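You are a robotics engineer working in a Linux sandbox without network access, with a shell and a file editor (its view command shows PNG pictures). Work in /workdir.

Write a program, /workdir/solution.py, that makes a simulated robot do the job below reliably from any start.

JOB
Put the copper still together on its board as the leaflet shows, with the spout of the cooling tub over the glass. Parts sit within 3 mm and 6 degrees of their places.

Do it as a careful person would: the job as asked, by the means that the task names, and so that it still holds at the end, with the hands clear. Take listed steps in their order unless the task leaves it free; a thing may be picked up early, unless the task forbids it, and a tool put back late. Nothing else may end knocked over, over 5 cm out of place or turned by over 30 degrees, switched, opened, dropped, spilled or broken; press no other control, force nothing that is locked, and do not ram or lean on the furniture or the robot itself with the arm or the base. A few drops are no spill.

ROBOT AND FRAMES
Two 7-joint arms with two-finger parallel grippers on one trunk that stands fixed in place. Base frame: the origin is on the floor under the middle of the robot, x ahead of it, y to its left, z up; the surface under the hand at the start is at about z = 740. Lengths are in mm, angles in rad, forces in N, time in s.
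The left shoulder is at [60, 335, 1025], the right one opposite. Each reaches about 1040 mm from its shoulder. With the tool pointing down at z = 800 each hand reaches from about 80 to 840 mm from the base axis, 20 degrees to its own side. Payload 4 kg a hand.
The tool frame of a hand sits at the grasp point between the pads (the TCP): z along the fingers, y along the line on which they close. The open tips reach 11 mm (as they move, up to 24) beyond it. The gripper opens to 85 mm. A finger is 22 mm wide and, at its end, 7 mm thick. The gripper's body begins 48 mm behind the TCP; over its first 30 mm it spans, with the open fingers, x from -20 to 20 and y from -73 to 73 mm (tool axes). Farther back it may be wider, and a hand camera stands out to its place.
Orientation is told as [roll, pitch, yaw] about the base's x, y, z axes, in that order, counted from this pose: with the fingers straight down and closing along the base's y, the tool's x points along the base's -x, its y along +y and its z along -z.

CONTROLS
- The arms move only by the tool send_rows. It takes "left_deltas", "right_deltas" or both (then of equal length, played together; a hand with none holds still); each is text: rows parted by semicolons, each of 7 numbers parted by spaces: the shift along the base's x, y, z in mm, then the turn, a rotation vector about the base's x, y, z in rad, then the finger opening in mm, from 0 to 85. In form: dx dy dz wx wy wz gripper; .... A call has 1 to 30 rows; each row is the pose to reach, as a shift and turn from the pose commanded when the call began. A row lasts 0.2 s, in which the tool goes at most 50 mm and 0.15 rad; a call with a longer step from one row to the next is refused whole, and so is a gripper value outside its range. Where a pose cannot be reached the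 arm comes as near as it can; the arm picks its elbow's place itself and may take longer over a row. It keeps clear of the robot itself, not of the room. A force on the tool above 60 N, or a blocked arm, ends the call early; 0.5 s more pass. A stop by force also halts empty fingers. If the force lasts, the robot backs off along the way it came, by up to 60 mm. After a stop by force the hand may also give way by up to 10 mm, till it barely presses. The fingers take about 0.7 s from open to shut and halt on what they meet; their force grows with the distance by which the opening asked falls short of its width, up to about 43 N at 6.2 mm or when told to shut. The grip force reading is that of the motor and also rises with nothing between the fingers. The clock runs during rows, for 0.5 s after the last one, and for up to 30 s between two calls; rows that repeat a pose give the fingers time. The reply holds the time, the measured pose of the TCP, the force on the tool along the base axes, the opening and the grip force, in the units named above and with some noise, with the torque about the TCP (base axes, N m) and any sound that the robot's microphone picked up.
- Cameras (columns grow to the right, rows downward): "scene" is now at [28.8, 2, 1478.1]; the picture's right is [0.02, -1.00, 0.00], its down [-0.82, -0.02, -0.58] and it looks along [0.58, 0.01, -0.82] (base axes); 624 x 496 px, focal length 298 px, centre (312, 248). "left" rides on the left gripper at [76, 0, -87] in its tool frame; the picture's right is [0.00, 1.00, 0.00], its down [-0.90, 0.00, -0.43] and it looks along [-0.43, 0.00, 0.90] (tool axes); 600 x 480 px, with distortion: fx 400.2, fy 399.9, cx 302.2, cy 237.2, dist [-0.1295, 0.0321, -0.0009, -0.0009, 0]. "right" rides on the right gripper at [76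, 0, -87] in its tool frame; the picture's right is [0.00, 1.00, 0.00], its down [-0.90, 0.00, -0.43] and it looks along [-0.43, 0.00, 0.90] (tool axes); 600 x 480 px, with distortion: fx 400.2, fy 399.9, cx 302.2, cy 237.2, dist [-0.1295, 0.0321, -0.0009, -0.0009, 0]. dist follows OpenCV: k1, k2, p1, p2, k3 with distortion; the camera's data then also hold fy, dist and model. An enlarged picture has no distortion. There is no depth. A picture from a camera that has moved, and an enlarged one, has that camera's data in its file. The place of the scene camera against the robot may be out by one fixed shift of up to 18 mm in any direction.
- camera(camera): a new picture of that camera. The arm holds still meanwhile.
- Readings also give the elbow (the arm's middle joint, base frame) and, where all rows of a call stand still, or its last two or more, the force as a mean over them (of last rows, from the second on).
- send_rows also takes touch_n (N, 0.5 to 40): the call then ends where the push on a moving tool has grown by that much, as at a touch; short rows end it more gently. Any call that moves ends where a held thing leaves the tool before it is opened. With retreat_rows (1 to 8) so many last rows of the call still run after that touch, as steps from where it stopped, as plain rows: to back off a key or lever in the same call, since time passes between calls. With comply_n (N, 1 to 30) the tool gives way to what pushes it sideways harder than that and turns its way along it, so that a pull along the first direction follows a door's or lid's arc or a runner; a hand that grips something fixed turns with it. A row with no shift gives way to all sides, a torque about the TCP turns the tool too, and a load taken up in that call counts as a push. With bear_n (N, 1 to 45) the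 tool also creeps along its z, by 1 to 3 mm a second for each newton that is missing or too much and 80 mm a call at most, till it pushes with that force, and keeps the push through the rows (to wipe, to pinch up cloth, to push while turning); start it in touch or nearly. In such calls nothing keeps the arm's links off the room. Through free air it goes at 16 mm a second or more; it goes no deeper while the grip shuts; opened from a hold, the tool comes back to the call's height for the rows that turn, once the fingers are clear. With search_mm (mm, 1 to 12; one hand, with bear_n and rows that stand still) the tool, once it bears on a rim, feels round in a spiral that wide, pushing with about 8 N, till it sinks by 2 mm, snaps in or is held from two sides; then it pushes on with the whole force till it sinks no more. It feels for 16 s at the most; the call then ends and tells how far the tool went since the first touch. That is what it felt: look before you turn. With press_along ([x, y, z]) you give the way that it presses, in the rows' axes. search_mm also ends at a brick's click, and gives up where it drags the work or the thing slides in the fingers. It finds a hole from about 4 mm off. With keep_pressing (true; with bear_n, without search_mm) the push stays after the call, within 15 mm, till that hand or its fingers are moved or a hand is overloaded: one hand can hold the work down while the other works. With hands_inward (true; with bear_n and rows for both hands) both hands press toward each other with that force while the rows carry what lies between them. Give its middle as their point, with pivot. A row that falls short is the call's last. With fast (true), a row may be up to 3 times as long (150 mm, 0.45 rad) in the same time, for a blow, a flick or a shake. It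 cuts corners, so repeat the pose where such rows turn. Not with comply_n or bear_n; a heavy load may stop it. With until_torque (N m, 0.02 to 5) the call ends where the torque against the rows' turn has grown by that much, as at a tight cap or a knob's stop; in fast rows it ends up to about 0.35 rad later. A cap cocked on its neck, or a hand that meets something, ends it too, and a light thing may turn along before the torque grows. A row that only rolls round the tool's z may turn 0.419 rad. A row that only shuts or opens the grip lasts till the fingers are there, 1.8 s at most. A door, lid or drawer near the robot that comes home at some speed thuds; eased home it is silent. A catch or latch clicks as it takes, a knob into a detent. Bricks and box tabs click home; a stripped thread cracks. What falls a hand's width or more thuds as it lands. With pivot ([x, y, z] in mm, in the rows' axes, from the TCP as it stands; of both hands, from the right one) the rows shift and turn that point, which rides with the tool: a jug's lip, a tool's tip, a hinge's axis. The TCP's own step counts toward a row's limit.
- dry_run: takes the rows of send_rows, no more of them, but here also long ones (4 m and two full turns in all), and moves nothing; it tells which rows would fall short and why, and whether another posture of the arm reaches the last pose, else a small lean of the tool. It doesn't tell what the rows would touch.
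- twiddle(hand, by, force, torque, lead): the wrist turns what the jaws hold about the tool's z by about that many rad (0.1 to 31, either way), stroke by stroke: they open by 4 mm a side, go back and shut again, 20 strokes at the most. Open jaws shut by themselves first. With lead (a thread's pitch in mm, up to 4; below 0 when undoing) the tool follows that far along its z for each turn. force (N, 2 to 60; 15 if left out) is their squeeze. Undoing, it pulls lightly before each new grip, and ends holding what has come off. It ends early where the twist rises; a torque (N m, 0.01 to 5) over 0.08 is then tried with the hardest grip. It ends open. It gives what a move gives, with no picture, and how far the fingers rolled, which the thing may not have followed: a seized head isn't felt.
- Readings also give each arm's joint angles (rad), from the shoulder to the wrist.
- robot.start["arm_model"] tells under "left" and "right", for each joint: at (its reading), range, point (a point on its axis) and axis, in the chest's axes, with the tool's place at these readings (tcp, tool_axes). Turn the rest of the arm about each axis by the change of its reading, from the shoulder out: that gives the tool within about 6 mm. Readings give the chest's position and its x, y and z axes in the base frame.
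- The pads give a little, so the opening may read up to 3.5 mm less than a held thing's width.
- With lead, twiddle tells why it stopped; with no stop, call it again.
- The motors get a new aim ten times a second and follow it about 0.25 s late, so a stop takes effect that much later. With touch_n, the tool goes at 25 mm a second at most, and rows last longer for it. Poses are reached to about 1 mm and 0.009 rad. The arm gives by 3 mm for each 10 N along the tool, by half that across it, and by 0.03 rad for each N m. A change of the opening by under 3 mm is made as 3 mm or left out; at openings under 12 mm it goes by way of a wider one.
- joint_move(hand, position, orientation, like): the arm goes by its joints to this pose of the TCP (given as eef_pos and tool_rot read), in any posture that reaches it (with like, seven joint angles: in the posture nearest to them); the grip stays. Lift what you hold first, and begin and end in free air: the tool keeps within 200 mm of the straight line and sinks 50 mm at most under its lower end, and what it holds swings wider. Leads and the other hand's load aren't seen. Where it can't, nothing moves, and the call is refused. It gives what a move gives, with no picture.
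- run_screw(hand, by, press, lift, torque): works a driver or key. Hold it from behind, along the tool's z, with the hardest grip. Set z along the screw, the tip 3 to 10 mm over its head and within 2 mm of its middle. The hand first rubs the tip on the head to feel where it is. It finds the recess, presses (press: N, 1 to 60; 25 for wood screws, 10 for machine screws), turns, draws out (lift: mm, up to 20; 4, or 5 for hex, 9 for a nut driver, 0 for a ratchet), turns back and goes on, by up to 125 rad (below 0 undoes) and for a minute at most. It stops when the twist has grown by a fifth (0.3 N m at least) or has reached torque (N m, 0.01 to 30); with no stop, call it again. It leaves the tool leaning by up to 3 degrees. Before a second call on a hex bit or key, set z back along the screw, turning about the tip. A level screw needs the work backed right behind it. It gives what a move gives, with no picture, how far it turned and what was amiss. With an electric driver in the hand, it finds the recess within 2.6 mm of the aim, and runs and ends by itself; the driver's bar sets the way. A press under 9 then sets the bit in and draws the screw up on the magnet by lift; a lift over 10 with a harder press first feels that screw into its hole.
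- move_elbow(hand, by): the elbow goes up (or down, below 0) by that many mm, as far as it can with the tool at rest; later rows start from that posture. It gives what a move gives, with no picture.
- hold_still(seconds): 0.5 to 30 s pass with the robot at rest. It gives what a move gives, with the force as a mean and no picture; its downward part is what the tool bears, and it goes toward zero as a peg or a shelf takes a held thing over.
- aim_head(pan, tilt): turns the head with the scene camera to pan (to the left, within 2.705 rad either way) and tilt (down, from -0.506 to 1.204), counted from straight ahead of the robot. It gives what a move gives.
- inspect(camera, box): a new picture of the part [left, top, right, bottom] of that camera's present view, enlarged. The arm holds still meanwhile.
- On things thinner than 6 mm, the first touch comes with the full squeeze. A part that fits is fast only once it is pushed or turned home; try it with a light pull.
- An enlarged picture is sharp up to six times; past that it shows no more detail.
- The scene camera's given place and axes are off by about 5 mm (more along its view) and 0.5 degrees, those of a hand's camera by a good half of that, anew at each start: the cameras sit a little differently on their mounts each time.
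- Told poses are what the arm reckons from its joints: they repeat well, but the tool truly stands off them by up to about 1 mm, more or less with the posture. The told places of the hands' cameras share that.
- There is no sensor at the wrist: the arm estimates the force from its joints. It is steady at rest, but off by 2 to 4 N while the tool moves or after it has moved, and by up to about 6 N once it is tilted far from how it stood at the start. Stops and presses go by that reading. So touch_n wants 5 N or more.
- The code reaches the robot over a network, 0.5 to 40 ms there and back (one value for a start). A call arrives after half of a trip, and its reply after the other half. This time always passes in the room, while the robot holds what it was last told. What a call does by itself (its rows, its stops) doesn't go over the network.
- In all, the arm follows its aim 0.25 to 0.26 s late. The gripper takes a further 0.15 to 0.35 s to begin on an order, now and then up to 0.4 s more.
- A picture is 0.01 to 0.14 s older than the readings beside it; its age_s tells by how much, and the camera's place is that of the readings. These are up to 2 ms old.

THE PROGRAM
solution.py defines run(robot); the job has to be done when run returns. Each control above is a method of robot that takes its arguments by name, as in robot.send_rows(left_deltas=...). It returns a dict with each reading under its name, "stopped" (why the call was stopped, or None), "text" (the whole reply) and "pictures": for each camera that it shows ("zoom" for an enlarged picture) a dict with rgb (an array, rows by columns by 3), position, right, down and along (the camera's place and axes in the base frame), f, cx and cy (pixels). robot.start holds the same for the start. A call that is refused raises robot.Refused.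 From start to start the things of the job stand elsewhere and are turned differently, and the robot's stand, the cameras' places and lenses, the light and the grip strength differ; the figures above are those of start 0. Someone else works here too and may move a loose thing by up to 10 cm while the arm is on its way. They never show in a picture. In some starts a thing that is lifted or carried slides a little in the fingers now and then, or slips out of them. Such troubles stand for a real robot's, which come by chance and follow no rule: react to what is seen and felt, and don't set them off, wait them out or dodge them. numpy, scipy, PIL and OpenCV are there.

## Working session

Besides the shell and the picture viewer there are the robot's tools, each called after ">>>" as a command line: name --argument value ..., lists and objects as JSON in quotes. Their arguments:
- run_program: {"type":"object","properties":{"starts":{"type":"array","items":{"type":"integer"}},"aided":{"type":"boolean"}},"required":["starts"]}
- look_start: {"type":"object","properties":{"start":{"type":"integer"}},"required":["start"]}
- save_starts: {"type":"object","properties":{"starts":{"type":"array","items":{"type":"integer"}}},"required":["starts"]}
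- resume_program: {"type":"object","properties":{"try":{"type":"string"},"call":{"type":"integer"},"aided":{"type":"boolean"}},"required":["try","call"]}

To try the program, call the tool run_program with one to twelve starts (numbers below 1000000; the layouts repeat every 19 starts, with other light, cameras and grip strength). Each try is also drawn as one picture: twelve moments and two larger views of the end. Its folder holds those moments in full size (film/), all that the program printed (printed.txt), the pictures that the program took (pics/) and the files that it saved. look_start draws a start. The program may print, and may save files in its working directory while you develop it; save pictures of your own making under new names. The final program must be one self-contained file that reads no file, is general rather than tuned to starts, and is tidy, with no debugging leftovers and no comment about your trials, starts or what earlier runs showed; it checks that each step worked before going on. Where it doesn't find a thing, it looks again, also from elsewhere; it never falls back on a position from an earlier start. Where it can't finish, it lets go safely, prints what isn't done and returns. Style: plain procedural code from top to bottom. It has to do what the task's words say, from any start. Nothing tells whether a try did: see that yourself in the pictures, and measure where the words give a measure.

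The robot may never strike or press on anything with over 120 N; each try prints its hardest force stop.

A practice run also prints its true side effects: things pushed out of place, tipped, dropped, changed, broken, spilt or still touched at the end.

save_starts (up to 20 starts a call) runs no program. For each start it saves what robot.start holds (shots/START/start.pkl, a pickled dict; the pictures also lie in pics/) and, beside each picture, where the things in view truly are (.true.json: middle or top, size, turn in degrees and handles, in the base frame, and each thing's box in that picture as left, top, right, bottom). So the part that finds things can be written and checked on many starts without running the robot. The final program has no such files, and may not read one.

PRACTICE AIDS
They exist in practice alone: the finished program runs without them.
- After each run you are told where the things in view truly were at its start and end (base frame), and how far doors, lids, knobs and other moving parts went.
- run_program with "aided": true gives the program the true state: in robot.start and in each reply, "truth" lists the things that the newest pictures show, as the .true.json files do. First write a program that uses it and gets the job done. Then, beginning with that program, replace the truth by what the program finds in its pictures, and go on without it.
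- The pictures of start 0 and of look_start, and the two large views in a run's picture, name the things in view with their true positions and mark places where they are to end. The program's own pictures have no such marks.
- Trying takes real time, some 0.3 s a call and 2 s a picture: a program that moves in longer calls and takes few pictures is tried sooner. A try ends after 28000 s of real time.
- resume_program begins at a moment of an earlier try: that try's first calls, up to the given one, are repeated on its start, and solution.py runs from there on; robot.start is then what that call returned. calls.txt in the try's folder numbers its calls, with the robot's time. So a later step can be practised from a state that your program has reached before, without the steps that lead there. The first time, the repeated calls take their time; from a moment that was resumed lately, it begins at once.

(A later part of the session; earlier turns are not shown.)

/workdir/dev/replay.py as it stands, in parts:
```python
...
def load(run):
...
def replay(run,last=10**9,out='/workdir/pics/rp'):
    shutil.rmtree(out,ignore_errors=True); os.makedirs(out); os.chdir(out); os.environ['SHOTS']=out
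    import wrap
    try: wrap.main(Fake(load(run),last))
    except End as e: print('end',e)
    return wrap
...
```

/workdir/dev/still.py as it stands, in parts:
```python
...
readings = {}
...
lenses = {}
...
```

```bash
cd /workdir && cat src/e_steps.py
```

```text
# ---------------------------------------------------------------- taking and placing

# The ways to hold each part, the best first: the width between the pads, the point between them, their slope,
# and the turns in degrees about the part's axis that lead to such grips from one that closes along x.
ACROSS = range(0, 180, 15)
GRIPS = {
    "burner": [(45.5, (0, 0, 17), 0, ACROSS)],
    "tripod": [(8.1, (45.2, 0, 47), 0, (45, 60, 75, 165, 180, 195, 285, 300, 315)),
               (9.5, (44.5, 0, 53), 0, (60, 180, 300)), (8.8, (0, 52, 22), 0, (30, 150, 270))],
    "boiler": [(58, (0, 0, 78.5), 0, ACROSS), (58, (0, 0, 83), 0, ACROSS)],
    "sieve": [(13, (0, 0, 30), 0, ACROSS), (3.6, (17, 0, 1.8), 1.57, EVERY_TURN)],
    "head": [(24, (0, 0, 69), 0, ACROSS)],
    "glass": [(39, (0, 0, 33), 0, ACROSS)],
    "tub": [(5.2, (45.7, 0, 70), 0.05, EVERY_TURN), (7, (45.5, 0, 81), 0.05, EVERY_TURN)],
    "coil": [(24, (0, 0, 95), 0, ACROSS)],
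    "neck": [(11.5, (0, 0, 70.5), 0, (90,)), (15.8, (-49, 0, 92), 0, (0,)), (11.5, (0, 0, 70.5), -1.41, (0,)),
             (11.5, (75, 0, 30), 0, (0,)), (15.8, (-49, 0, 96), 0, (0,))],
    "thermometer": [(30, (0, 0, 23), 0, ACROSS)]}
GAPE = 12  # how much wider than a part the fingers are on their way to it

placings = dict.fromkeys(SEATS, 0)


def pinches(name, awkward, chance):
    """Each (width, frames between the pads that close along x, cost) in which the part may be gripped.

    A part that lies awkwardly may also be gripped across any two opposite faces.
    """
    found = [(width, [spin(angle) @ frame(point, (0, slope, 0)) for angle in np.radians(degrees)], 3 * min(rank, 2))
             for rank, (width, point, slope, degrees) in enumerate(GRIPS[kind(name)])]
    mesh, others = mesh_of(name), {}
    spots, normals = mesh["spots"], mesh["normals"][mesh["spot_quads"]]
    for k in chance.permutation(np.flatnonzero(np.abs(normals @ things[name][2, :3]) < 0.6))[:120 * awkward]:
        depth, aside = (spots[k] - spots) @ normals[k], norm(np.cross(spots[k] - spots, normals[k]), axis=1)
        behind = depth[(normals @ normals[k] < -0.97) & (aside < 3) & (depth > 3) & (depth < 77)]
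        if len(behind):
            width, turn = chance.choice(behind), Rotation.align_vectors(normals[k], (1, 0, 0))[0].as_rotvec()
            others.setdefault(2 * round(width / 2), []).append(frame(spots[k] - width / 2 * normals[k], turn))
    return found + [(width, frames, 9) for width, frames in others.items()]


def grips(name, awkward, width, frames):
    """The hand's poses in the part's frame for these pinches, coming from about above as it lies, and their costs."""
    sides, slants, overlaps, offsets = np.reshape(np.meshgrid(
        (90, -90), range(-180, 180, 10), (2, 5, 8, 12, 17), (-7, 0, 7) if awkward else 0), (4, -1))
    fan = hand_poses((0, 0, 0), np.radians(np.c_[0 * sides, slants, sides]))
    fan[:, :3, 3] = (overlaps - tip(width))[:, None] * fan[:, :3, 2] + offsets[:, None] * fan[:, :3, 0]
    holds = np.array(frames)[:, None] @ fan
    lean, skew = tilt(things[name] @ holds, -UP), (things[name] @ holds)[..., 2, 1]
    keep = (lean < 1.25) & (np.abs(skew) < 0.6)
    return holds[keep], (6 / overlaps + np.abs(offsets) / 5 + 4 * lean ** 2 + 8 * skew ** 2)[keep]


def crowding(hand, poses, points, maps):
    """A cost that grows as the hand, here or on its way out, comes near to things, and is infinite at a touch."""
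    near = np.maximum(rises(hand, poses, points, maps), rises(hand, backed(poses, 50), points, maps))
    near = near > -np.array([[1], [2.5], [2.5], [2.5]])
    return np.where(near[0], np.inf, 4 * near[1] + 1.5 * near[2] + 0.5 * near[3])


def ways_to_hold(name, maps, awkward, chance):
    """Each (hand, width, poses of that hand in the part's frame, costs) in which the part can be taken."""
    mesh, ways = mesh_of(name), []
    body = np.vstack([mesh["spots"][:1500], mesh["points"]])
    for width, frames, price in pinches(name, awkward, chance):
        every, prices = grips(name, awkward, width, frames)
        points = hand_points(width, min(width + GAPE, 85))
        for hand in SIDES:
            poses = things[name] @ every
            costs = price + prices + 0.5 * parked(hand) + strain(hand, poses) + strain(hand, backed(poses, 70))
            some = np.flatnonzero(np.isfinite(costs))
            some = some[rises(hand, poses[some], points[::15], maps[:1])[0] < -1]
            some = some[[not fouls(place(inv(hold), body), width) for hold in every[some]]]
            costs = costs[some] + crowding(hand, poses[some], points, maps)
            if np.isfinite(costs).any():
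                ways.append((hand, width, every[some][np.isfinite(costs)], costs[np.isfinite(costs)]))
    return sorted(ways, key=lambda way: way[3].min())[:12]


def ways_to_lie(name, pose):
    """Attitudes in which to let go of a part on the table, their costs, and whether it then stands upright.

    The best is that it comes to rest upright, or if it cannot stand, with the right side up for its way to the still.
    """
    mesh = mesh_of(name)
    hinge = np.array((1, 0, 0) if name == "neck" or tilt(pose) < 0.2 else unit(np.cross(pose[2, :3], UP)))
    best = {"neck": -90 * np.sign(things["board"][0, 1]), "thermometer": 50}.get(name, 0)
    leans = np.arange(-180, 181, 5)
    attitudes = [lying(mesh, frame(turn=lean * hinge)) for lean in np.radians(leans)]
    heights = np.array([place(attitude, mesh["spots"].mean(0))[2] for attitude in attitudes])
    ends = np.arange(len(leans))
    for _ in leans:
        nearby = np.clip(ends + np.arange(-2, 3)[:, None], 0, len(leans) - 1)
        ends = nearby[np.argmin(heights[nearby], 0), np.arange(len(leans))]
    misses = np.abs(leans[ends] - best)
    worst = np.maximum.reduce([np.roll(misses, shift) for shift in range(-2, 3)])
    return [(attitudes[k], worst[k] / 5 + (heights[k] - heights[ends[k]]) / 4, leans[ends[k]] == 0)
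            for k in range(len(leans)) if -100 < leans[k] < 150 and (ends[k] == k or leans[k] % 20 == 0)]


def retaking(name, goals, maps):
    """The cost of reaching for a part that lies so, with the hand slanting in from the part's top."""
    spots = (goals @ frame(GRIPS[kind(name)][-1][1]))[:, :3, 3] * (1 - UP) + (TABLE + 50) * UP
    yaws = np.arctan2(goals[:, 1, 2], goals[:, 0, 2])
    poses = hand_poses(spots, np.outer(yaws, UP) + (0, 0.95, 0))
    costs = [strain(hand, poses) + crowding(hand, poses, hand_points(60, 60), maps) for hand in SIDES]
    return np.minimum(np.min(costs, 0), 10)


def places_on_table(name, pose, maps):
    """Poses in which to set a part down so that it is then easier to take, and their costs."""
    mesh, spots = mesh_of(name), table_spots(60)
    free = height_maps([mesh["radius"] + 25], name)[0].take(map_cells(spots)) < TABLE + 3
    spots = spots[free & on_table(spots, 100)]
    far = norm(spots - things["board"][:3, 3], axis=1) / 100 + norm(spots - pose[:3, 3], axis=1) / 200
    stands = np.array([frame(spots[k], yaw * UP) for k in np.argsort(far)[:10] for yaw in np.radians(range(0, 360, 30))])
    goals, costs = [], []
    for attitude, cost, upright in ways_to_lie(name, pose):
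        goals.append(stands @ attitude)
        costs.append(cost + np.repeat(np.sort(far)[:10], 12) + (0 if upright else retaking(name, goals[-1], maps)))
    goals, costs = np.concatenate(goals), np.concatenate(costs)
    new = [np.greater(gap(goal, pose), (60, 0.7)).any() for goal in goals]
    return goals[new], costs[new]


def destinations(name, pose, maps, set_aside):
    """Where the part may go, the best first: poses, their costs, their depth and the hand's steepest lean there."""
    if not set_aside:
        depth = SEATS[name][2]
        yield seats(name), 0, depth, 1.5 if name in RESTS else 0.55
        if name == "thermometer":
            yield seats(name, EVERY_TURN), 0, depth, 1.5
    yield *places_on_table(name, pose, maps), 0, 1.45


def plan(name, doubt, set_aside=False):
    """Hand, width, grip, goal and depth of the easiest next move of the part; with doubt, of another easy one."""
    pose = next((tool(hand) @ hold for hand, (_, hold) in held.items()), things.get(name))
    maps, chance = height_maps((2, 6, 12, 20), name), np.random.default_rng(doubt)
    if held:
        ways = [(hand, openings[hand], inv(hold)[None], np.zeros(1)) for hand, (_, hold) in held.items()]
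    else:
        ways = ways_to_hold(name, maps, doubt > 0 or tilt(pose) > 0.1, chance)
    for goals, goal_costs, depth, steepest in destinations(name, pose, maps, set_aside):
        lowest, move = np.inf, None
        for hand, width, holds, costs in ways:
            some = np.argsort(costs)[:60000 // (len(goals) + 1)]
            holds, costs = holds[some], costs[some] + doubt * chance.random(len(some))
            placing = goals[:, None] @ holds
            lean = tilt(placing, -UP)
            cost = (costs + np.reshape(goal_costs + doubt * chance.random(len(goals)), (-1, 1))
                    + np.where(lean < steepest, 5 * lean ** 2, np.inf)
                    + strain(hand, placing)
                    + np.maximum(strain(hand, raised(placing, depth + 30)), strain(hand, backed(placing, 55)))
                    + 0.15 * np.abs(posture(hand, placing)[4] - posture(hand, pose @ holds)[4]))
            order = np.argsort(cost, None)
            for first in range(0, len(order), 200):
                i, k = np.unravel_index(order[first:first + 200], cost.shape)
                if cost[i[0], k[0]] >= lowest:
                    break
                total = cost[i, k] + crowding(hand, placing[i, k], hand_points(width, width + 10), maps)
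                if total.min() < lowest:
                    j = np.argmin(total)
                    lowest, move = total[j], (hand, width, holds[k[j]], goals[i[j]], depth)
        if move:
            return move
    raise Trouble("there is no way to move the %s" % name)


def look_in_hand(robot, hand):
    """Corrects how the held part sits in the fingers."""
    name, hold = held[hand]
    mesh, pose, others = mesh_of(name), tool(hand) @ hold, bodies()
    views = [hand_view(robot, hand, corners(mesh, pose))]
    firm = home_in(mesh, [pose], shifts_within(0), views, others, (0.3, 0.7, 0.15, 0.01, 0.002, 0.015), tool(hand))
    best, shifts = (1.12 * score_in(views, mesh, firm, others), firm), shifts_within(10, 1.2, tool(hand)[:3, ::2].T)
    pads = tool(hand) @ frame((0, 0, tip(openings[hand]) - 8))
    for swing in sorted(range(-84, 85, 12), key=abs):
        guesses = [pads @ frame(turn=(0, angle, 0)) @ inv(pads) @ pose for angle in np.radians(swing + np.r_[-6:7:3])]
        slack = (2, 1.5, 4, 0.06, 0.06, 0.06) if swing else (1, 0.7, 3, 0.02, 0.03, 0.03)
        slid = home_in(mesh, guesses, shifts, views, others, slack, pads if swing else tool(hand))
        score = score_in(views, mesh, slid, others) * (0.85 if swing else 1)
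        best = max(best, (score, slid), key=lambda item: item[0])
        if best[0] > WELL_SEEN:
            break
    if best[0] < 0.28:
        raise Trouble("the %s is not seen in the fingers" % name)
    held[hand] = name, inv(tool(hand)) @ best[1]
    if np.greater(gap(held[hand][1], hold), (15, 0.15)).any():
        raise Trouble("the %s has turned in the fingers" % name)


def draw_out(robot, hand):
    """Slides a part that has just been gripped out from under whatever hangs over it."""
    name, hold = held[hand]
    points = corners(mesh_of(name), tool(hand) @ hold)
    roofs = np.vstack([place(pose, mesh["spots"][mesh["normals"][mesh["spot_quads"]] @ pose[2, :3] < -0.4])
                       for mesh, pose in bodies()])
    roofs = KDTree(roofs[roofs[:, 2] > points[:, 2].min() + 15, :2])
    for shift in sorted(shifts_within(60, 5), key=norm):
        if roofs.query((points + shift)[:, :2], distance_upper_bound=5)[0].min() > 2.5:
            if shift.any():
                follow(robot, hand, frame(shift + 4 * unit(shift) + UP) @ aims[hand], 4, touch_n=12)
            return


def take(robot, name, hand, width, grip):
    mesh, planned = mesh_of(name), things[name]
    clear = tip(width) + 25 - corners(mesh, inv(grip))[:, 2].min()
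    park(robot, but=hand)
    openings[hand] = min(width + GAPE, 85)
    travel(robot, hand, backed(planned @ grip, clear))
    for back, reach in ((clear, 12), (0, 4)):
        if not track(name, hand_view(robot, hand, corners(mesh, things[name])), reach):
            lose(name)
            raise Trouble("the %s is not where it was" % name)
        if np.greater(gap(things[name], planned), (8, 0.15)).any():
            raise Trouble("the %s has been moved" % name)
        follow(robot, hand, backed(things[name] @ grip, back), 10)
        if back:
            follow(robot, hand, things[name] @ grip, 5, touch_n=8)
            if gap(tool(hand), things[name] @ grip)[0] > 3:
                raise Trouble("the fingers met something on their way to the %s" % name)
    pause(robot)
    hold = inv(tool(hand)) @ things[name]
    set_fingers(robot, hand, 0)
    if abs(readings[hand + "_gripper_width"] - width) > 3.5:
        set_fingers(robot, hand, min(width + GAPE, 85))
        raise Trouble("the fingers missed the %s" % name)
    openings[hand], held[hand] = width, (name, hold)
    del things[name]
    draw_out(robot, hand)
    rise(robot, hand, 20, 5)
    look_in_hand(robot, hand)


def let_go(robot, hand, by):
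    name, hold = held.pop(hand)
    things[name] = tool(hand) @ hold
    set_fingers(robot, hand, min(openings[hand] + by, 85))
    follow(robot, hand, backed(aims[hand], 55), 10)


def set_down(robot, name, hand, goal):
    """Sets the held part down on the table, to be taken anew."""
    travel(robot, hand, raised(goal, 50) @ inv(held[hand][1]))
    follow(robot, hand, raised(aims[hand], -80), 4, touch_n=7)
    let_go(robot, hand, 24)
    lose(name)


def put_in(robot, name, hand, goal, depth):
    """Puts the held part into its seat."""
    travel(robot, hand, raised(goal, depth + 20) @ inv(held[hand][1]))
    look_in_hand(robot, hand)
    change = track_still(hand_view(robot, hand), [(mesh_of(name), tool(hand) @ held[hand][1])])
    if gap(change @ goal, goal)[0] > 8:
        raise Trouble("the board has been moved")
    seated = change @ goal @ inv(held[hand][1])
    follow(robot, hand, raised(seated, depth + 12), 8)
    follow(robot, hand, raised(seated, depth + 4), 8)
    pause(robot)
    follow(robot, hand, raised(seated, -1.5), 2 if depth < 20 else 4, touch_n=15)
    if tool(hand)[2, 3] > seated[2, 3] + 2.5:
        send(robot, hand, np.array([aims[hand]] * 2), bear_n=14, search_mm=3, press_along=[0, 0, -1])
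        aims[hand] = tool(hand)
    if abs(tool(hand)[2, 3] - seated[2, 3]) > 3.5:
        raise Trouble("the %s did not go in" % name)
    pause(robot)
    let_go(robot, hand, 10)


def back_off(robot):
    """Gets the hands clear after a step that went wrong."""
    for hand in SIDES:
        if hand in held:
            rise(robot, hand, 25, 5)
        elif not parked(hand):
            set_fingers(robot, hand, openings[hand])
            follow(robot, hand, backed(aims[hand], 40), 8, touch_n=15)


def take_stock(robot):
    """Takes back what is known of the parts that are no longer seen in their places."""
    for name in review(robot):
        if name not in built:
            lose(name)
        elif SEATS[name][3] not in built:
            built.remove(name)


def advance(robot, name, doubt, set_aside):
    """One move of a part toward its seat, or the look that finds it sitting there."""
    if not held:
        if name not in missing:
            examine(robot, name)
        for lost in list(missing):
            find(robot, lost)
        if in_place(name, 1 + max(placings[name] - 1, 0) / 4):
            built.append(name)
            return
        if SEATS[name][3] in built:
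            raise Trouble("the %s is under the %s" % (name, SEATS[name][3]))
        take(robot, name, *plan(name, doubt)[:3])
    hand, _, _, goal, depth = plan(name, doubt, set_aside)
    if depth:
        put_in(robot, name, hand, goal, depth)
        placings[name] += 1
    else:
        set_down(robot, name, hand, goal)


def assemble(robot):
    ends = [seats(name)[0] for name in ("tripod 1", "tripod 2")]
    if "tripod 1" in things and "tripod 2" in things:
        things["tripod 1"], things["tripod 2"] = sorted(
            (things["tripod 1"], things["tripod 2"]), key=lambda pose: gap(pose, ends[0])[0] - gap(pose, ends[1])[0])
    turns, mishap, tries_in_hand = dict.fromkeys(SEATS, 0), None, 0
    while len(built) < len(SEATS):
        try:
            tries_in_hand = tries_in_hand + 1 if held else 0
            name = next(name for name in SEATS if name not in built)
            turns[name] += 1
            if turns[name] > 24:
                return
            if mishap:
                back_off(robot)
            if isinstance(mishap, Dropped):
                take_stock(robot)
            else:
                advance(robot, name, min(max(turns[name] - 3, 0), 12), tries_in_hand > 2)
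                if len(built) == len(SEATS):
                    take_stock(robot)
            mishap = None
        except (Trouble, robot.Refused) as trouble:
            print("Trying again:", trouble)
            mishap = trouble


def clear_hands(robot):
    """Sets down what is still held and takes the hands away."""
    for doubt in range(5):
        try:
            for hand, (name, _) in list(held.items()):
                if doubt < 3:
                    set_down(robot, name, hand, plan(name, doubt, set_aside=True)[3])
                else:
                    follow(robot, hand, raised(aims[hand], TABLE - aims[hand][2, 3]), 5, touch_n=7)
                    let_go(robot, hand, 24)
            if doubt or len(built) < len(SEATS):
                back_off(robot)
            park(robot)
            return
        except (Trouble, robot.Refused) as trouble:
            print("Trying again:", trouble)
    print("The hands could not be taken away.")


def run(robot):
    readings.update(robot.start)
    for hand in SIDES:
        picture = robot.start["pictures"][hand]
        aims[hand], lenses[hand] = tool(hand), dict(picture, mount=inv(tool(hand)) @ told_pose(picture))
    for _ in range(3):
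        try:
            survey(robot)
        except (Trouble, robot.Refused) as trouble:
            print("Trying again:", trouble)
        else:
            assemble(robot)
            break
    clear_hands(robot)
    undone = [name for name in SEATS if name not in built or not in_place(name, 1.15)]
    print("Not in place: " + ", ".join(undone) if undone else "The still is put together.")
```

```bash
cd /workdir && cat dev/t30.py dev/t31.py dev/t33.py dev/replay.py dev/mode.py dev/brief.sh dev/pic.py; ls runs | tail -12
```

```text
"""dump planner states of a run"""
import sys; sys.path.insert(0,'/workdir/dev')
import replay,pickle,copy,os,numpy as np
import still as S
import wrap
run=sys.argv[1]; out=[]
def snap(what,*a):
    rd={k:v for k,v in S.readings.items() if k not in('pictures','truth','text')}
    out.append(copy.deepcopy(dict(n=wrap.NP[0],what=what,args=a,things=S.things,built=S.built,missing=S.missing,held=S.held,aims=S.aims,openings=S.openings,readings=rd,table=S.table,mounts=S.mounts,lenses={h:{k:v for k,v in l.items() if k!='rgb'} for h,l in S.lenses.items()})))
    pickle.dump(out,open('/workdir/dev/states_%s.pkl'%run,'wb'))
f0=S.plan
def plan(n,d,**k): snap('plan',n,d); return f0(n,d,**k)
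S.plan=plan
f1=S.travel
def travel(robot,hand,goal):
    try: return f1(robot,hand,goal)
    except S.Trouble as t:
        if 'no way' in str(t): snap('travel',hand,goal)
        raise
S.travel=travel
replay.replay(run,int(sys.argv[2]),'/tmp/rp_'+run)
"""offline: random fallen parts, ideal execution. t31.py N [parts]"""
import sys; sys.path.insert(0,'/workdir/dev')
import pickle,copy,time,collections
from dl import *
def restore(st):
    for k in ('things','missing','held','aims','openings','readings','table','mounts','lenses'):
        getattr(S,k).clear(); getattr(S,k).update(copy.deepcopy(st[k]))
    S.built[:]=st['built']
def settle(mesh,P):
    com=mesh['spots'].mean(0); pts=mesh['points']-com; up=P[2,:3].copy(); up0=up.copy()
    h=lambda u:-(pts@u.T).min(0)
    for _ in range(400):
        a=unit(np.cross(up,[0.3,0.5,0.81])); b=np.cross(up,a); t=np.linspace(0,TURN,24,endpoint=False)[:,None]
        c=unit(up+0.03*(np.cos(t)*a+np.sin(t)*b)); k=h(c).argmin()
        if h(c)[k]>h(up[None])[0]-0.02: break
        up=c[k]
    if up[2]>0.997: up=UP
    ang=np.arccos(np.clip(up@up0,-1,1))
    return lying(mesh,P@frame(turn=unit(np.cross(up,up0))*ang)),ang
def at_rest():
    for h in SIDES: S.aims[h]=rest_pose(h); S.readings[h+'_eef_pos']=rest_pose(h)[:3,3]; S.readings[h+'_tool_rot']=[0,0,3.4*SIDES[h]]; S.readings[h+'_joint angles']=REST_JOINTS; S.openings[h]=85
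def scene(st,name,rng):
    restore(st); at_rest(); S.held.clear()
    for n in SEATS:
        if n==name: break
        S.things[n]=seats(n)[0]; S.built.append(n)
    m=mesh_of(name); a=S.things.pop(name)[:3,3]; b=seats(name)[0][:3,3]; hm=height_maps([2])[0]
    while True:
        P,_=settle(m,frame(turn=Rotation.random(random_state=rng).as_rotvec()))
        if tilt(P)<0.05 and rng.random()<0.85: continue
        if name=='neck' and abs(tilt(P)-1.57)>0.2: continue
        if tilt(P)>3.0 and rng.random()<0.7: continue
        for _ in range(30):
            p=a+(b-a)*rng.random()**1.5+rng.normal(0,45,3); p[2]=TABLE; Q=frame(p)@P; pts=place(Q,np.vstack([m['spots'][:1500],m['points']]))
            need=(hm.take(map_cells(pts))-pts[:,2]).max()
            if name=='neck' and need>1: continue
            if on_table(pts).all() and (need<0.5 or abs(need-18)<0.5 and hm.take(map_cells(place(Q,m['middle'])))>TABLE+17):
                S.things[name]=raised(Q,max(need,0)); return
def play(name,rng,limit=10):
    m=mesh_of(name); steps=['%.0f'%np.degrees(tilt(S.things[name]))]
    for turn in range(1,limit+1):
        try: hand,width,grip,goal,depth=plan(name,turn-1)
        except Trouble:
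            steps.append('X')
            if steps.count('X')>2: return False,steps
            continue
        steps.append('[%s %.2f %.2f]'%(width,tilt(S.things[name]@grip,-UP),tilt(goal@grip,-UP)))
        if depth: return True,steps
        P,ang=settle(m,goal); p=place(goal,m['middle']); p[2]=TABLE
        if tilt(P)>0.05:
            P=spin(rng.normal(0,0.1+0.6*ang))@P; p[:2]+=rng.normal(0,3+20*ang,2)
        S.things[name]=frame(p)@P; steps.append('%.0f>%.0f'%(np.degrees(tilt(goal)),np.degrees(tilt(P))))
    return False,steps
STATES=[pickle.load(open('/workdir/dev/states_021_start%d.pkl'%k,'rb'))[0] for k in range(60,66)]
if __name__=='__main__':
    N=int(sys.argv[1]); verbose=N<=12
    for name in sys.argv[2:] or [n for n in SEATS if n!='tripod 1']:
        res=[]; t0=time.time()
        for k in range(N):
            rng=np.random.default_rng(k); scene(STATES[k%6],name,rng); P=S.things[name]
            ok,steps=play(name,rng); res.append((ok,sum(s[0]=='[' for s in steps)))
            if verbose or not ok or res[-1][1]>3: print('  ',k,name,ok,P[:3,3].round(),P[:2,2],' '.join(steps)[:170])
        print(name,'ok %d/%d'%(sum(o for o,_ in res),N),'moves',sorted(collections.Counter(n for o,n in res if o).items()),'%.0fs'%(time.time()-t0),flush=True)
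"""pickle the in-hand views of a run (no replay of the logic): t33.py RUN CALL"""
import sys; sys.path.insert(0,'/workdir/dev')
from t31 import *
import replay
def view_at(run,n,st):
    rec=replay.load(run); restore(st)
    S.readings.update({k:v for k,v in rec[n-1][2].items() if k!='pictures'})
    hand=rec[n][1]['camera']; w=round(S.readings[hand+'_gripper_width'])
    v=make_view(replay.fat(rec[n][2])['pictures']['zoom'],hand,[(fingers(max(w-1,0),w+2),tool(hand))])
    return v,hand,rec[n][2].get('truth')
if __name__=='__main__':
    sts=pickle.load(open('/workdir/dev/states_021_start62.pkl','rb')); st=[s for s in sts if s['n']==489][0]
    v,hand,tr=view_at('021_start62',494,st); name,hold=S.held[hand]; mesh=mesh_of(name); pose=tool(hand)@hold; others=bodies()
    t=[t for t in tr if 'glass' in t['name']][0]; print(t)
    pads=tool(hand)@frame((0,0,tip(S.openings[hand])-8)); shifts=shifts_within(10,1.2,tool(hand)[:3,::2].T); ims=[]
    for d in range(-48,49,12):
        g=[pads@frame(turn=(0,a,0))@inv(pads)@pose for a in np.radians([d-4,d,d+4])]
        P=home_in(mesh,g,shifts,[v],others,(1,0.7,3,0.02,0.03,0.03),tool(hand))
        c=rescaled(v,pose[:3,3],1.2)
        print(d,'%.2f'%score_in([v],mesh,P,others),'%.2f'%score_in([v],mesh,P,others,strict=True),'coarse %.2f'%max(edge_scores(mesh,x,c,shifts,others).max() for x in g),'tilt %.0f'%np.degrees(tilt(P)),place(P,mesh['middle'])-t['centre']); ims.append(cv2.resize(draw(v,[(mesh,P)]),(400,320))[...,::-1])
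    cv2.imwrite('/workdir/pics/a.png',np.vstack([np.hstack(ims[i:i+3]) for i in (0,3,6)]))
"""replay.py RUN [LAST]: replays the recorded replies; overlays go to /workdir/pics/rp"""
import sys,os,pickle,glob,shutil,cv2
def load(run):
    run=glob.glob('/workdir/runs/%s*'%run)[0]
    f=open(run+'/rec.pkl','rb'); rec=pickle.load(f)
    if isinstance(rec,tuple):
        rec=[rec]
        try:
            while True: rec.append(pickle.load(f))
        except (EOFError,pickle.UnpicklingError): pass
    return rec
def fat(o):
    o=dict(o); o['pictures']={k:dict(p,rgb=cv2.imdecode(p['rgb'],1)) for k,p in o['pictures'].items()}; return o
class End(BaseException): pass
class Fake:
    Refused=type('Refused',(Exception,),{})
    def __init__(s,rec,last=10**9): s.rec=rec; s.start=fat(rec[0][2]); s.n=0; s.last=last
    def __getattr__(s,k):
        def f(**kw):
            s.n+=1
            if s.n>=len(s.rec) or s.n>s.last or s.rec[s.n][0]!=k: raise End('at %d: %s'%(s.n,k))
            return fat(s.rec[s.n][2])
        return f
def replay(run,last=10**9,out='/workdir/pics/rp'):
    shutil.rmtree(out,ignore_errors=True); os.makedirs(out); os.chdir(out); os.environ['SHOTS']=out
    import wrap
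    try: wrap.main(Fake(load(run),last))
    except End as e: print('end',e)
    return wrap
if __name__=='__main__': replay(sys.argv[1],int(sys.argv[2]) if len(sys.argv)>2 else 10**9)
"""practice only: makes parts fall"""
import json,numpy as np
def install(W,around):
    S=W.S; cfg=json.load(open('/workdir/dev/mode.json')); st={}
    if cfg.get('only') and W.SHOTS[0] is None and False: return
    f0=S.send
    def send(robot,hand,rows,**o):
        if not st:
            rng=st['rng']=np.random.default_rng(int(abs(sum(robot.start['left_eef_pos']))*10)+cfg.get('seed',0))
            names=cfg.get('parts') or list(S.SEATS)
            st['todo']=set(rng.choice(names,min(cfg['count'],len(names)),replace=False)); W.log('DROPS',*st['todo'])
        if hand in S.held and S.held[hand][0] in st['todo'] and len(rows)>5 and not o:
            rng=st['rng']; name=S.held[hand][0]; st['todo'].discard(name)
            k=int(rng.integers(1,max(2,len(rows)*cfg.get('far',1))))
            rows=rows[:k+3]
            if cfg.get('tilt'):
                a=rng.uniform(0,2*np.pi); P=S.raised(S.aims[hand],50); P=S.frame(P[:3,3])@S.frame(turn=cfg['tilt']*np.array([np.cos(a),np.sin(a),0]))@S.frame(-P[:3,3])@P
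                S.rise(robot,hand,50); S.follow(robot,hand,P,30); rows=np.array([S.aims[hand]]*4); k=0
            t=S.rows_text(S.aims[hand],rows,0).split(';')
            t=[x if j<k-1 else ' '.join(x.split()[:6]+[str(min(85,S.openings[hand]+30))]) for j,x in enumerate(t)]
            rep=dict(robot.send_rows(**{hand+'_deltas':';'.join(t)})); rep['stopped']='left the tool'
            W.log('#%d DROP'%W.NP[0],name,W.r(rep[hand+'_eef_pos'],0))
            S.take_in(rep)
        return f0(robot,hand,rows,**o)
    S.send=send
#!/bin/bash
# brief.sh RUN [from to]
grep -v "^  #" /workdir/runs/$1*/log.txt | grep -v "^   mark" | awk -F'[# ]' -v a=${2:-0} -v b=${3:-99999} '($2>=a && $2<=b) || !/^#/' | cut -c1-${4:-200}
"""pic.py out cols scale RUN:CALL ..."""
import sys,cv2,numpy as np; sys.path.insert(0,'/workdir/dev')
import replay
ims=[]; cache={}
for a in sys.argv[4:]:
    run,n=a.split(':'); n=int(n)
    if run not in cache: cache={run:replay.load(run)}
    rec=cache[run]
    while not rec[n][2]['pictures']: n-=1
    im=np.ascontiguousarray(list(replay.fat(rec[n][2])['pictures'].values())[0]['rgb'][...,::-1]); im=cv2.resize(im,(int(600*float(sys.argv[3])),int(480*float(sys.argv[3]))),interpolation=cv2.INTER_AREA)
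    cv2.putText(im,'%s #%d'%(run[-2:],n),(4,16),0,0.55,(0,255,255),2); ims.append(im)
c=int(sys.argv[2]); ims+=[ims[0]*0]*(-len(ims)%c)
cv2.imwrite(sys.argv[1],np.vstack([np.hstack(ims[i:i+c]) for i in range(0,len(ims),c)]))
021_start60
021_start61
021_start62
021_start63
021_start64
021_start65
022_start66
022_start67
022_start68
022_start69
022_start70
022_start71
```

```bash
cd /workdir && cat dev/hooks.py dev/wrap.py solution.py; ls runs/022_start68 | head; grep -n "joint 1" runs/022_start68/*.txt | head -5 | cut -c1-500
```

```text
import numpy as np,os,json,time,resource
from numpy.linalg import inv,norm
def install(W):
    S=W.S; log=W.log; r=W.r; last={'views':[]}
    def N(): return '#%d'%W.NP[0]
    def sc(o,vs,m,*a,**k):
        last['s']=o
        if k.get('strict'): last.setdefault('strict',[]).append(round(float(o),2))
        if last.get('marks') is not None: last['marks'].append(o)
    W.hook('score_in',sc)
    def truth(n,P):
        c=[t for t in W.TRUTH.get('last',[]) if W.KIND.get(t['name'],t['name'])==S.kind(n)]
        if not c: return None
        p=S.corners(S.mesh_of(n),P); mid=(p.min(0)+p.max(0))/2
        t=min(c,key=lambda t:norm(mid-t['centre']))
        if abs(t['tilt'])<3: return W.err(n,P)
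        return 'TILT %s/%.0f mid'%(t['tilt'],np.degrees(S.tilt(P))),r(S.place(P,S.mesh_of(n)['middle'])-t['centre'])
    def tr(o,n,v,*a,**k):
        log(N(),'track',n,v['camera'],o,'%.2f'%last['s'],W.pz(S.things[n]),truth(n,S.things[n])); W.shot(v,'track '+n,[(S.mesh_of(n),S.things[n])])
    W.hook('track',tr)
    def se(o,m,att,sp,st,v,*a,**k):
        last['q']=o[0][0] if o else 0
        if k.get('loose'):
            log(N(),'fallen',v['camera'],[(round(float(s),2),r(P[:3,3],0),round(np.degrees(S.tilt(P)))) for s,P in o[:3]],'%.0fs'%(time.process_time()-last.get('t',0)))
            W.shot(v,'fallen',[(m,P) for s,P in o[:1]])
    W.hook('search',se)
    W.hook('resting_spots',lambda *a,**k:last.update(t=time.process_time()))
    W.hook('search_upright',lambda o,n,v,*a,**k:log(N(),'seek',n,v['camera'],o is not None,'%.2f'%last['q'],W.pz(o) if o is not None else ''))
    W.hook('calibrate',lambda o,*a:log('mounts',{k:W.pz(m) for k,m in S.mounts.items()},'board',W.pz(S.things['board'])))
    def pa(o,*a):
        log('  #%d pause'%W.NP[0],*[(S.readings[h+'_eef_pos'],S.readings[h+'_gripper_width'],S.readings[h+'_wrist_force']) for h in S.SIDES if abs(S.readings[h+'_eef_pos'][1])<690])
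    W.hook('pause',pa)
    def hv(o,*a,**k):
        last['v']=o
        if last.get('ex') is not None: last['ex'].append(o)
    W.hook('hand_view',hv)
    def around(name,before,after):
        f=getattr(S,name)
        def g(*a,**k):
            st=before(*a,**k); out='EXC'
            try: out=f(*a,**k); return out
            finally: after(out,st,*a,**k)
        setattr(S,name,g)
    def ex(o,st,robot,n,*a):
        P=S.things.get(n); vs=last.pop('ex')
        log(N(),'examine',n,o,len(vs),'views',last.pop('strict',[]),*([W.pz(P),truth(n,P),'off',W.pz(inv(S.seats(n)[0])@P) if S.in_place(n,6) else ''] if P is not None else []))
        for k,v in enumerate(vs): W.shot(v,'examine%d %s'%(k,n),[(S.mesh_of(n),P)] if P is not None else [])
    around('examine',lambda *a:last.update(ex=[],strict=[]),ex)
    def mk(o,st,n,vs):
        s=np.array(last.pop('marks'))
        if len(s):
            d=np.arange(len(s)); b=s.argmax(); log('   mark',n,o,'%.2f/%.2f'%(s[b],s[np.abs((d-b+len(s)/2)%len(s)-len(s)/2)>12].max()),truth(n,S.things[n]))
    around('read_mark',lambda *a:last.update(marks=[]),mk)
    def pl(o,t0,n,doubt,*a,**k):
        if o=='EXC': return
        hand,width,grip,goal,depth=o; T=S.things[n]@grip if n in S.things else S.tool(hand); G=goal@grip; a,b=S.posture(hand,T),S.posture(hand,G)
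        log(N(),'PLAN',n,doubt,hand,width,'depth',depth,'tipz %.1f'%S.place(grip,(0,0,S.tip(width)))[2],'lean',r([S.tilt(T,-S.UP),S.tilt(G,-S.UP)],2),'span/bend/roll/twist',[r([a[j],b[j]],1 if j>2 else 0) for j in (2,3,4,5)],W.pz(goal) if not depth else '','%.1fs'%(time.process_time()-t0))
    around('plan',lambda *a,**k:time.process_time(),pl)
    def lih(o,st,robot,hand):
        if hand not in S.held: return
        n,P=S.held[hand]; d=P@inv(st); P=S.tool(hand)@P
        log(N(),'inhand',n,'%.2f'%last['s'],'change',W.pz(d),truth(n,P)); W.shot(last['v'],'inhand '+n,[(S.mesh_of(n),P)])
    around('look_in_hand',lambda robot,hand:S.held[hand][1],lih)
    def ts(o,b,v,*a):
        log(N(),'still','%.2f'%last['s'],'change',W.pz(inv(b)@S.things['board']),W.err('board',S.things['board']))
        W.shot(v,'still',[(S.mesh_of(n),S.things[n]) for n in ['board']+S.built]+[(S.mesh_of(n),S.tool(h)@p) for h,(n,p) in S.held.items()])
    around('track_still',lambda *a:S.things['board'],ts)
    def rv(o,st,*a): log(N(),'review',o,r(last.pop('marks'),2))
    around('review',lambda *a:last.update(marks=[]),rv)
    W.hook('put_in',lambda o,robot,n,*a:log(N(),'PUT',n))
    W.hook('ease',lambda o,robot,h:log(N(),'EASE',h,W.pz(S.aims[h])))
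    def pr(*a):
        log(N(),'PRINT',*a)
    S.print=pr
    W.hook('survey',lambda *a:log('rss',resource.getrusage(0).ru_maxrss//1000))
    def verdict(*a):
        T=W.TRUTH; out=[]
        if 'board' not in T: return
        B=W.tp(T['board'])[1]; bad=[]
        for n in S.SEATS:
            c=T.get('tripods',[]) if S.kind(n)=='tripod' else [T[n]] if n in T else []
            if not c: bad.append(n); continue
            Q=B@S.frame(S.SEATS[n][0]); t=min(c,key=lambda t:norm(W.tp(t)[1][:3,3]-Q[:3,3])); D=inv(Q)@W.tp(t)[1]
            yaw=np.degrees(np.arctan2(D[1,0],D[0,0])); e=min([abs((yaw-a+180)%360-180) for a in S.SEATS[n][1]] or [0])
            out.append('%s %.1f/%.0f'%(n[:4],norm(D[:3,3]),max(e,t['tilt'])))
            if norm(D[:3,3])>3 or max(e,t['tilt'])>6: bad.append(n)
        msg='VERDICT %s %s rss %d t %.0f'%('BAD '+str(bad) if bad else 'ok',' '.join(out),resource.getrusage(0).ru_maxrss//1000,S.readings['time']); log(msg); print(msg[:80])
    W.hook('run',verdict)
    if os.path.exists('/workdir/dev/mode.py'):
        import mode; mode.install(W,around)
import sys,time,pickle,functools,traceback
import numpy as np
from dl import *
LOG=open('log.txt','w',buffering=1); TRUTH={}; REC=[]; NP=[0]
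def log(*a): print(*a,file=LOG)
def r(x,n=1): return np.round(np.asarray(x,float),n).tolist()
class Proxy:
    def __init__(s,robot):
        s.r=robot; s.start=robot.start; s.Refused=robot.Refused; s.n=0; s.see(robot.start); s.f=open('/dev/null' if SHOTS[0] else 'rec.pkl','wb'); pickle.dump(('start',{},s.slim(robot.start)),s.f)
    def slim(s,o):
        o=dict(o); o['pictures']={k:dict(p,rgb=cv2.imencode('.png',np.asarray(p['rgb']))[1]) for k,p in (o.get('pictures') or {}).items()}; return o
    def see(s,o):
        for t in o.get('truth') or []:
            if t['name']=='iron tripod': continue
            TRUTH[KIND.get(t['name'],t['name'])]=t
        if o.get('truth'): TRUTH['last']=o['truth']
        c=[t for t in o.get('truth') or [] if t['name']=='iron tripod']
        if len(c)==2: TRUTH['tripods']=c
    def __getattr__(s,k):
        def f(**kw):
            o=getattr(s.r,k)(**kw); s.n+=1; s.see(o); pickle.dump((k,kw,s.slim(o)),s.f); s.f.flush(); NP[0]=s.n
            if k=='send_rows':
                h='left' if 'left_deltas' in kw else 'right'; rows=kw[h+'_deltas'].split(';')
                log('  #%d %s %d rows %s %s-> %s %s w%.1f F%s %s'%(s.n,h[0],len(rows),r(rows[-1].split()[:3]),{a:b for a,b in kw.items() if 'deltas' not in a} or '',o[h+'_eef_pos'],r(o[h+'_tool_rot'],2),o[h+'_gripper_width'],r(o[h+'_wrist_force'],0),o['stopped'] or ''),*[l for l in o['text'].split('\n') if 'reach' in l or 'sound' in l or 'heard' in l])
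            elif k=='dry_run' and 'every row' not in o['text']: log('  #%d dry'%s.n,o['text'][:300])
            return o
        return f
def err(name,P):
    c=[tp(t) for t in TRUTH.get('last',[]) if KIND.get(t['name'],t['name'])==name.rstrip(' 12')]
    if not c: return None
    Q=min((q for _,q in c),key=lambda q:norm(q[:2,3]-P[:2,3])); return r(P[:3,3]-Q[:3,3]),r(np.degrees(np.arctan2(*(Q[:3,:3].T@P[:3,:3])[1::-1,0])),0)
def pz(P): return r(P[:3,3]),r(Rotation.from_matrix(P[:3,:3]).as_euler('xyz',degrees=True))
import os
SHOTS=[os.environ.get('SHOTS')]
def shot(v,label,items):
    if not SHOTS[0]: return
    im=draw(v,items); cv2.putText(im,'#%d %s'%(NP[0],label),(4,16),0,0.55,(255,255,0),2)
    cv2.imwrite('%s/%04d_%s.png'%(SHOTS[0],NP[0],label.replace(' ','_')),im[...,::-1])
def hook(name,after):
    f=getattr(S,name)
    @functools.wraps(f)
    def g(*a,**k):
        out=f(*a,**k); after(out,*a,**k); return out
    setattr(S,name,g)
def main(robot,fn=None):
    t0=time.time(); p=Proxy(robot)
    import hooks; hooks.install(sys.modules[__name__])
    try: (fn or S.run)(p)
    except Exception: log(traceback.format_exc()); print(traceback.format_exc()[-150:])
    finally: log('real %.0f s'%(time.time()-t0))
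import sys; sys.path.insert(0,'/workdir/dev')
def run(robot):
    import wrap; wrap.main(robot)
calls.txt
film
film.png
log.txt
pics
printed.txt
rec.pkl
solution.py
runs/022_start68/log.txt:544:  #560 dry right hand would fall short: row 13, 14, 15, 16, 17, 18, 19 (row 13: joint 1 at its end (1 is at the shoulder); short by 19.0 mm and 0.035 rad; another posture of the arm reaches the last pose)
runs/022_start68/log.txt:545:  #561 dry right hand would fall short: row 13, 14, 15, 16, 17, 18, 19 (row 13: joint 1 at its end (1 is at the shoulder); short by 22.0 mm and 0.052 rad; another posture of the arm reaches the last pose)
runs/022_start68/log.txt:546:  #562 dry right hand would fall short: row 13, 14, 15, 16, 17, 18, 19 (row 13: joint 1 at its end (1 is at the shoulder); short by 16.0 mm and 0.035 rad; another posture of the arm reaches the last pose)
runs/022_start68/log.txt:548:  #565 dry right hand would fall short: row 10, 11, 12, 13, 14, 15 (row 10: joint 1 at its end (1 is at the shoulder); short by 31.0 mm and 0.017 rad; another posture of the arm reaches the last pose)
runs/022_start68/log.txt:549:  #566 dry right hand would fall short: row 10, 11, 12, 13, 14, 15 (row 10: joint 1 at its end (1 is at the shoulder); short by 35.0 mm and 0.017 rad; another posture of the arm reaches the last pose)
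```

```bash
cd /workdir && export OMP_NUM_THREADS=1 && cp -r src old/src4 && cp dev/still.py old/still4.py && cat > dev/t34.py <<'E'
import sys; sys.path.insert(0,'/workdir/dev')
import replay,numpy as np
rec=replay.load(sys.argv[1]); h=sys.argv[2]
am=rec[0][2]['arm_model'][h]
if len(sys.argv)>5: print(am)
for n in range(int(sys.argv[3]),int(sys.argv[4])):
    k,kw,o=rec[n]
    if k in('send_rows','joint_move') and (h+'_deltas' in kw or kw.get('hand')==h): print(n,k[:5],np.round(o[h+'_eef_pos']),np.round(o[h+'_tool_rot'],2),np.round(o[h+'_joint angles'],2),np.round(o[h+'_elbow']))
E
python dev/t34.py 022_start68 right 500 580 x | cut -c1-1500
cat > dev/t30.py <<'E'
"""dump planner states of a run"""
import sys; sys.path.insert(0,'/workdir/dev')
import replay,pickle,copy,os,numpy as np
import still as S
import wrap
run=sys.argv[1]; out=[]
def snap(what,*a):
    rd={k:v for k,v in S.readings.items() if k not in('pictures','truth','text')}
    out.append(copy.deepcopy(dict(n=wrap.NP[0],what=what,args=a,things=S.things,built=S.built,missing=S.missing,held=S.held,aims=S.aims,openings=S.openings,readings=rd,table=S.table,mounts=S.mounts,greys=S.greys,lenses={h:{k:v for k,v in l.items() if k!='rgb'} for h,l in S.lenses.items()})))
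    pickle.dump(out,open('/workdir/dev/states_%s.pkl'%run,'wb'))
f0=S.plan
def plan(n,*a,**k): snap('plan',n,*a); return f0(n,*a,**k)
S.plan=plan
f2=S.search_fallen
def search_fallen(n,v,m,r): snap('fallen',n,m,r); return f2(n,v,m,r)
S.search_fallen=search_fallen
f3=S.review
def review(robot): snap('review'); return f3(robot)
S.review=review
f1=S.travel
def travel(robot,hand,goal):
    try: return f1(robot,hand,goal)
    except S.Trouble as t:
        if 'no way' in str(t): snap('travel',hand,goal)
        raise
S.travel=travel
replay.replay(run,int(sys.argv[2]),'/tmp/rp_'+run)
E
for s in 66 70 71; do echo $s; dev/brief.sh 022_start$s | grep -n "DROP thermo\|DROP neck" ; done
```

```text
{'at': [-0.78365, 0.57142, -1.46136, 1.50674, 0.56845, 1.56608, 2.48099], 'range': [[-3.05433, 3.05433], [-2.19911, 2.19911], [-3.05433, 3.05433], [0.03491, 2.53073], [-3.05433, 3.05433], [-2.04204, 2.04204], [-3.05433, 3.05433]], 'point': [[60.0, -330.0, -128.4], [56.2, -333.8, 0.0], [132.3, -418.7, 176.9], [209.6, -494.7, 357.3], [370.9, -362.6, 359.7], [454.5, -297.5, 359.2], [454.4, -297.5, 191.7]], 'axis': [[0.0, 0.0, 1.0], [0.7059, 0.7083, 0.0], [-0.3831, 0.3818, -0.8411], [-0.5151, 0.6675, 0.5377], [-0.7897, -0.6135, 0.005], [-0.6135, 0.7897, -0.0008], [-0.0002, 0.0008, 1.0]], 'slides': [False, False, False, False, False, False, False], 'tcp': [454.4, -297.6, 49.7], 'tool_axes': [[-1.0, 0.0001, -0.0002], [0.0001, 1.0, -0.0008], [0.0002, -0.0008, -1.0]]}
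500 send_ [287. -54. 830.] [-0.   -0.17 -1.48] [ 0.51  0.64 -0.67  1.96  0.61  0.91  0.11] [ 279. -215. 1365.]
503 send_ [287. -54. 830.] [-0.   -0.17 -1.48] [ 0.51  0.64 -0.67  1.96  0.61  0.91  0.12] [ 279. -215. 1365.]
505 send_ [287. -54. 831.] [-0.   -0.18 -1.48] [ 0.51  0.64 -0.67  1.96  0.61  0.92  0.11] [ 279. -214. 1365.]
507 send_ [287. -55. 851.] [-0.   -0.18 -1.48] [ 0.49  0.6  -0.7   1.94  0.57  0.97  0.15] [ 270. -225. 1374.]
511 send_ [329. -76. 952.] [ 0.01 -0.18 -1.53] [ 0.31  0.45 -0.78  1.77  0.44  1.23  0.37] [ 234. -282. 1405.]
512 send_ [329. -75. 951.] [ 0.01 -0.18 -1.54] [ 0.31  0.45 -0.78  1.77  0.44  1.23  0.36] [ 234. -282. 1405.]
514 send_ [329. -68. 991.] [ 0.01 -0.18 -1.54] [ 0.31  0.42 -0.79  1.67  0.4   1.34  0.4 ] [ 220. -286. 1412.]
516 send_ [ 414. -433.  990.] [ 0.07 -0.05 -2.53] [-0.55  0.22 -0.4   1.83  0.18  1.11  0.69] [ 132. -381. 1436.]
517 send_ [ 230. -700. 1094.] [0.   0.   2.88] [-1.11  0.22  0.04  1.45 -0.01  1.47  0.89] [  96. -416. 1435.]
526 send_ [ 414.    9. 1062.] [ 0.   -0.21 -2.36] [ 0.47  0.69 -0.68  0.97  0.36  1.8  -0.24] [ 298. -216. 1353.]
530 send_ [ 244. -116.  962.] [ 0.   -0.2  -2.36] [ 0.2   0.29 -0.8   1.94  0.18  1.21 -0.3 ] [ 175. -314. 1429.]
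534 send_ [ 186. -151.  962.] [ 0.    0.   -0.26] [-0.16 -0.17 -0.94  2.23 -0.16  1.01  2.2 ] [ -16. -326. 1439.]
538 send_ [ 201. -157.  963.] [ 0.  -0.  -2.3] [-0.83 -0.51 -1.14  2.22 -0.49  1.2   0.78] [ -89. -182. 1389.]
539 send_ [ 213. -163.  963.] [0.   0.   2.09] [-1.03 -0.69 -1.08  2.21 -0.61  1.35 -0.83] [ -86. -100. 1346.]
543 send_ [ 213. -113.  964.] [ 0.09  0.04 -2.02] [-0.59 -0.18 -1.42  2.16 -0.13  0.95  0.36] [ -15. -293. 1437.]
544 send_ [ 210.  -76. 1063.] [ 0.  -0.2  0. ] [-0.6   0.17 -1.97  1.88  0.37  1.3   1.67] [ 107. -379. 1440.]
548 send_ [334. -82. 957.] [-0.    0.   -2.36] [-1.51 -0.66 -1.64  1.86 -0.69  1.31  0.86] [  31.  -67. 1352.]
552 send_ [271. -94. 944.] [ 0.  -0.2  0. ] [-1.21 -0.19 -2.    2.14 -0.05  0.78  2.37] [  16. -254. 1437.]
556 send_ [ 308. -115.  944.] [-0.01  0.14 -2.43] [-1.32 -0.52 -1.5   2.12 -0.71  1.05  0.88] [  -5. -124. 1386.]
557 send_ [ 327. -150.  943.] [ 0.   -0.2   1.57] [-1.71 -0.9  -1.24  2.11 -0.98  1.6  -0.81] [  96.    0. 1283.]
564 send_ [ 420. -300.  940.] [-0.   -0.   -3.14] [-2.18 -0.62 -1.72  1.91 -0.66  1.22  0.69] [ 193. -118. 1364.]
568 send_ [ 420. -300.  940.] [-0.   -0.    3.14] [-2.18 -0.62 -1.72  1.91 -0.66  1.22  0.69] [ 192. -118. 1364.]
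570 send_ [ 420. -299.  980.] [-0.   -0.   -3.14] [-2.13 -0.57 -1.66  1.83 -0.59  1.31  0.63] [ 173. -126. 1375.]
572 send_ [339. -80. 952.] [ 0.    0.   -2.36] [-1.57 -0.57 -1.8   1.85 -0.59  1.2   0.74] [  46.  -98. 1376.]
576 send_ [270. -92. 945.] [ 0.  -0.2  0. ] [-1.35 -0.15 -2.19  2.14  0.04  0.78  2.26] [  30. -267. 1440.]
66
159:#516 DROP neck [348.0, -47.0, 986.0]
181:#609 DROP thermometer [598.0, -162.0, 812.0]
70
172:#559 DROP neck [368.0, 30.0, 1002.0]
199:#664 DROP thermometer [334.0, 88.0, 1008.0]
71
176:#570 DROP neck [318.0, -61.0, 971.0]
197:#662 DROP thermometer [256.0, -55.0, 832.0]
```

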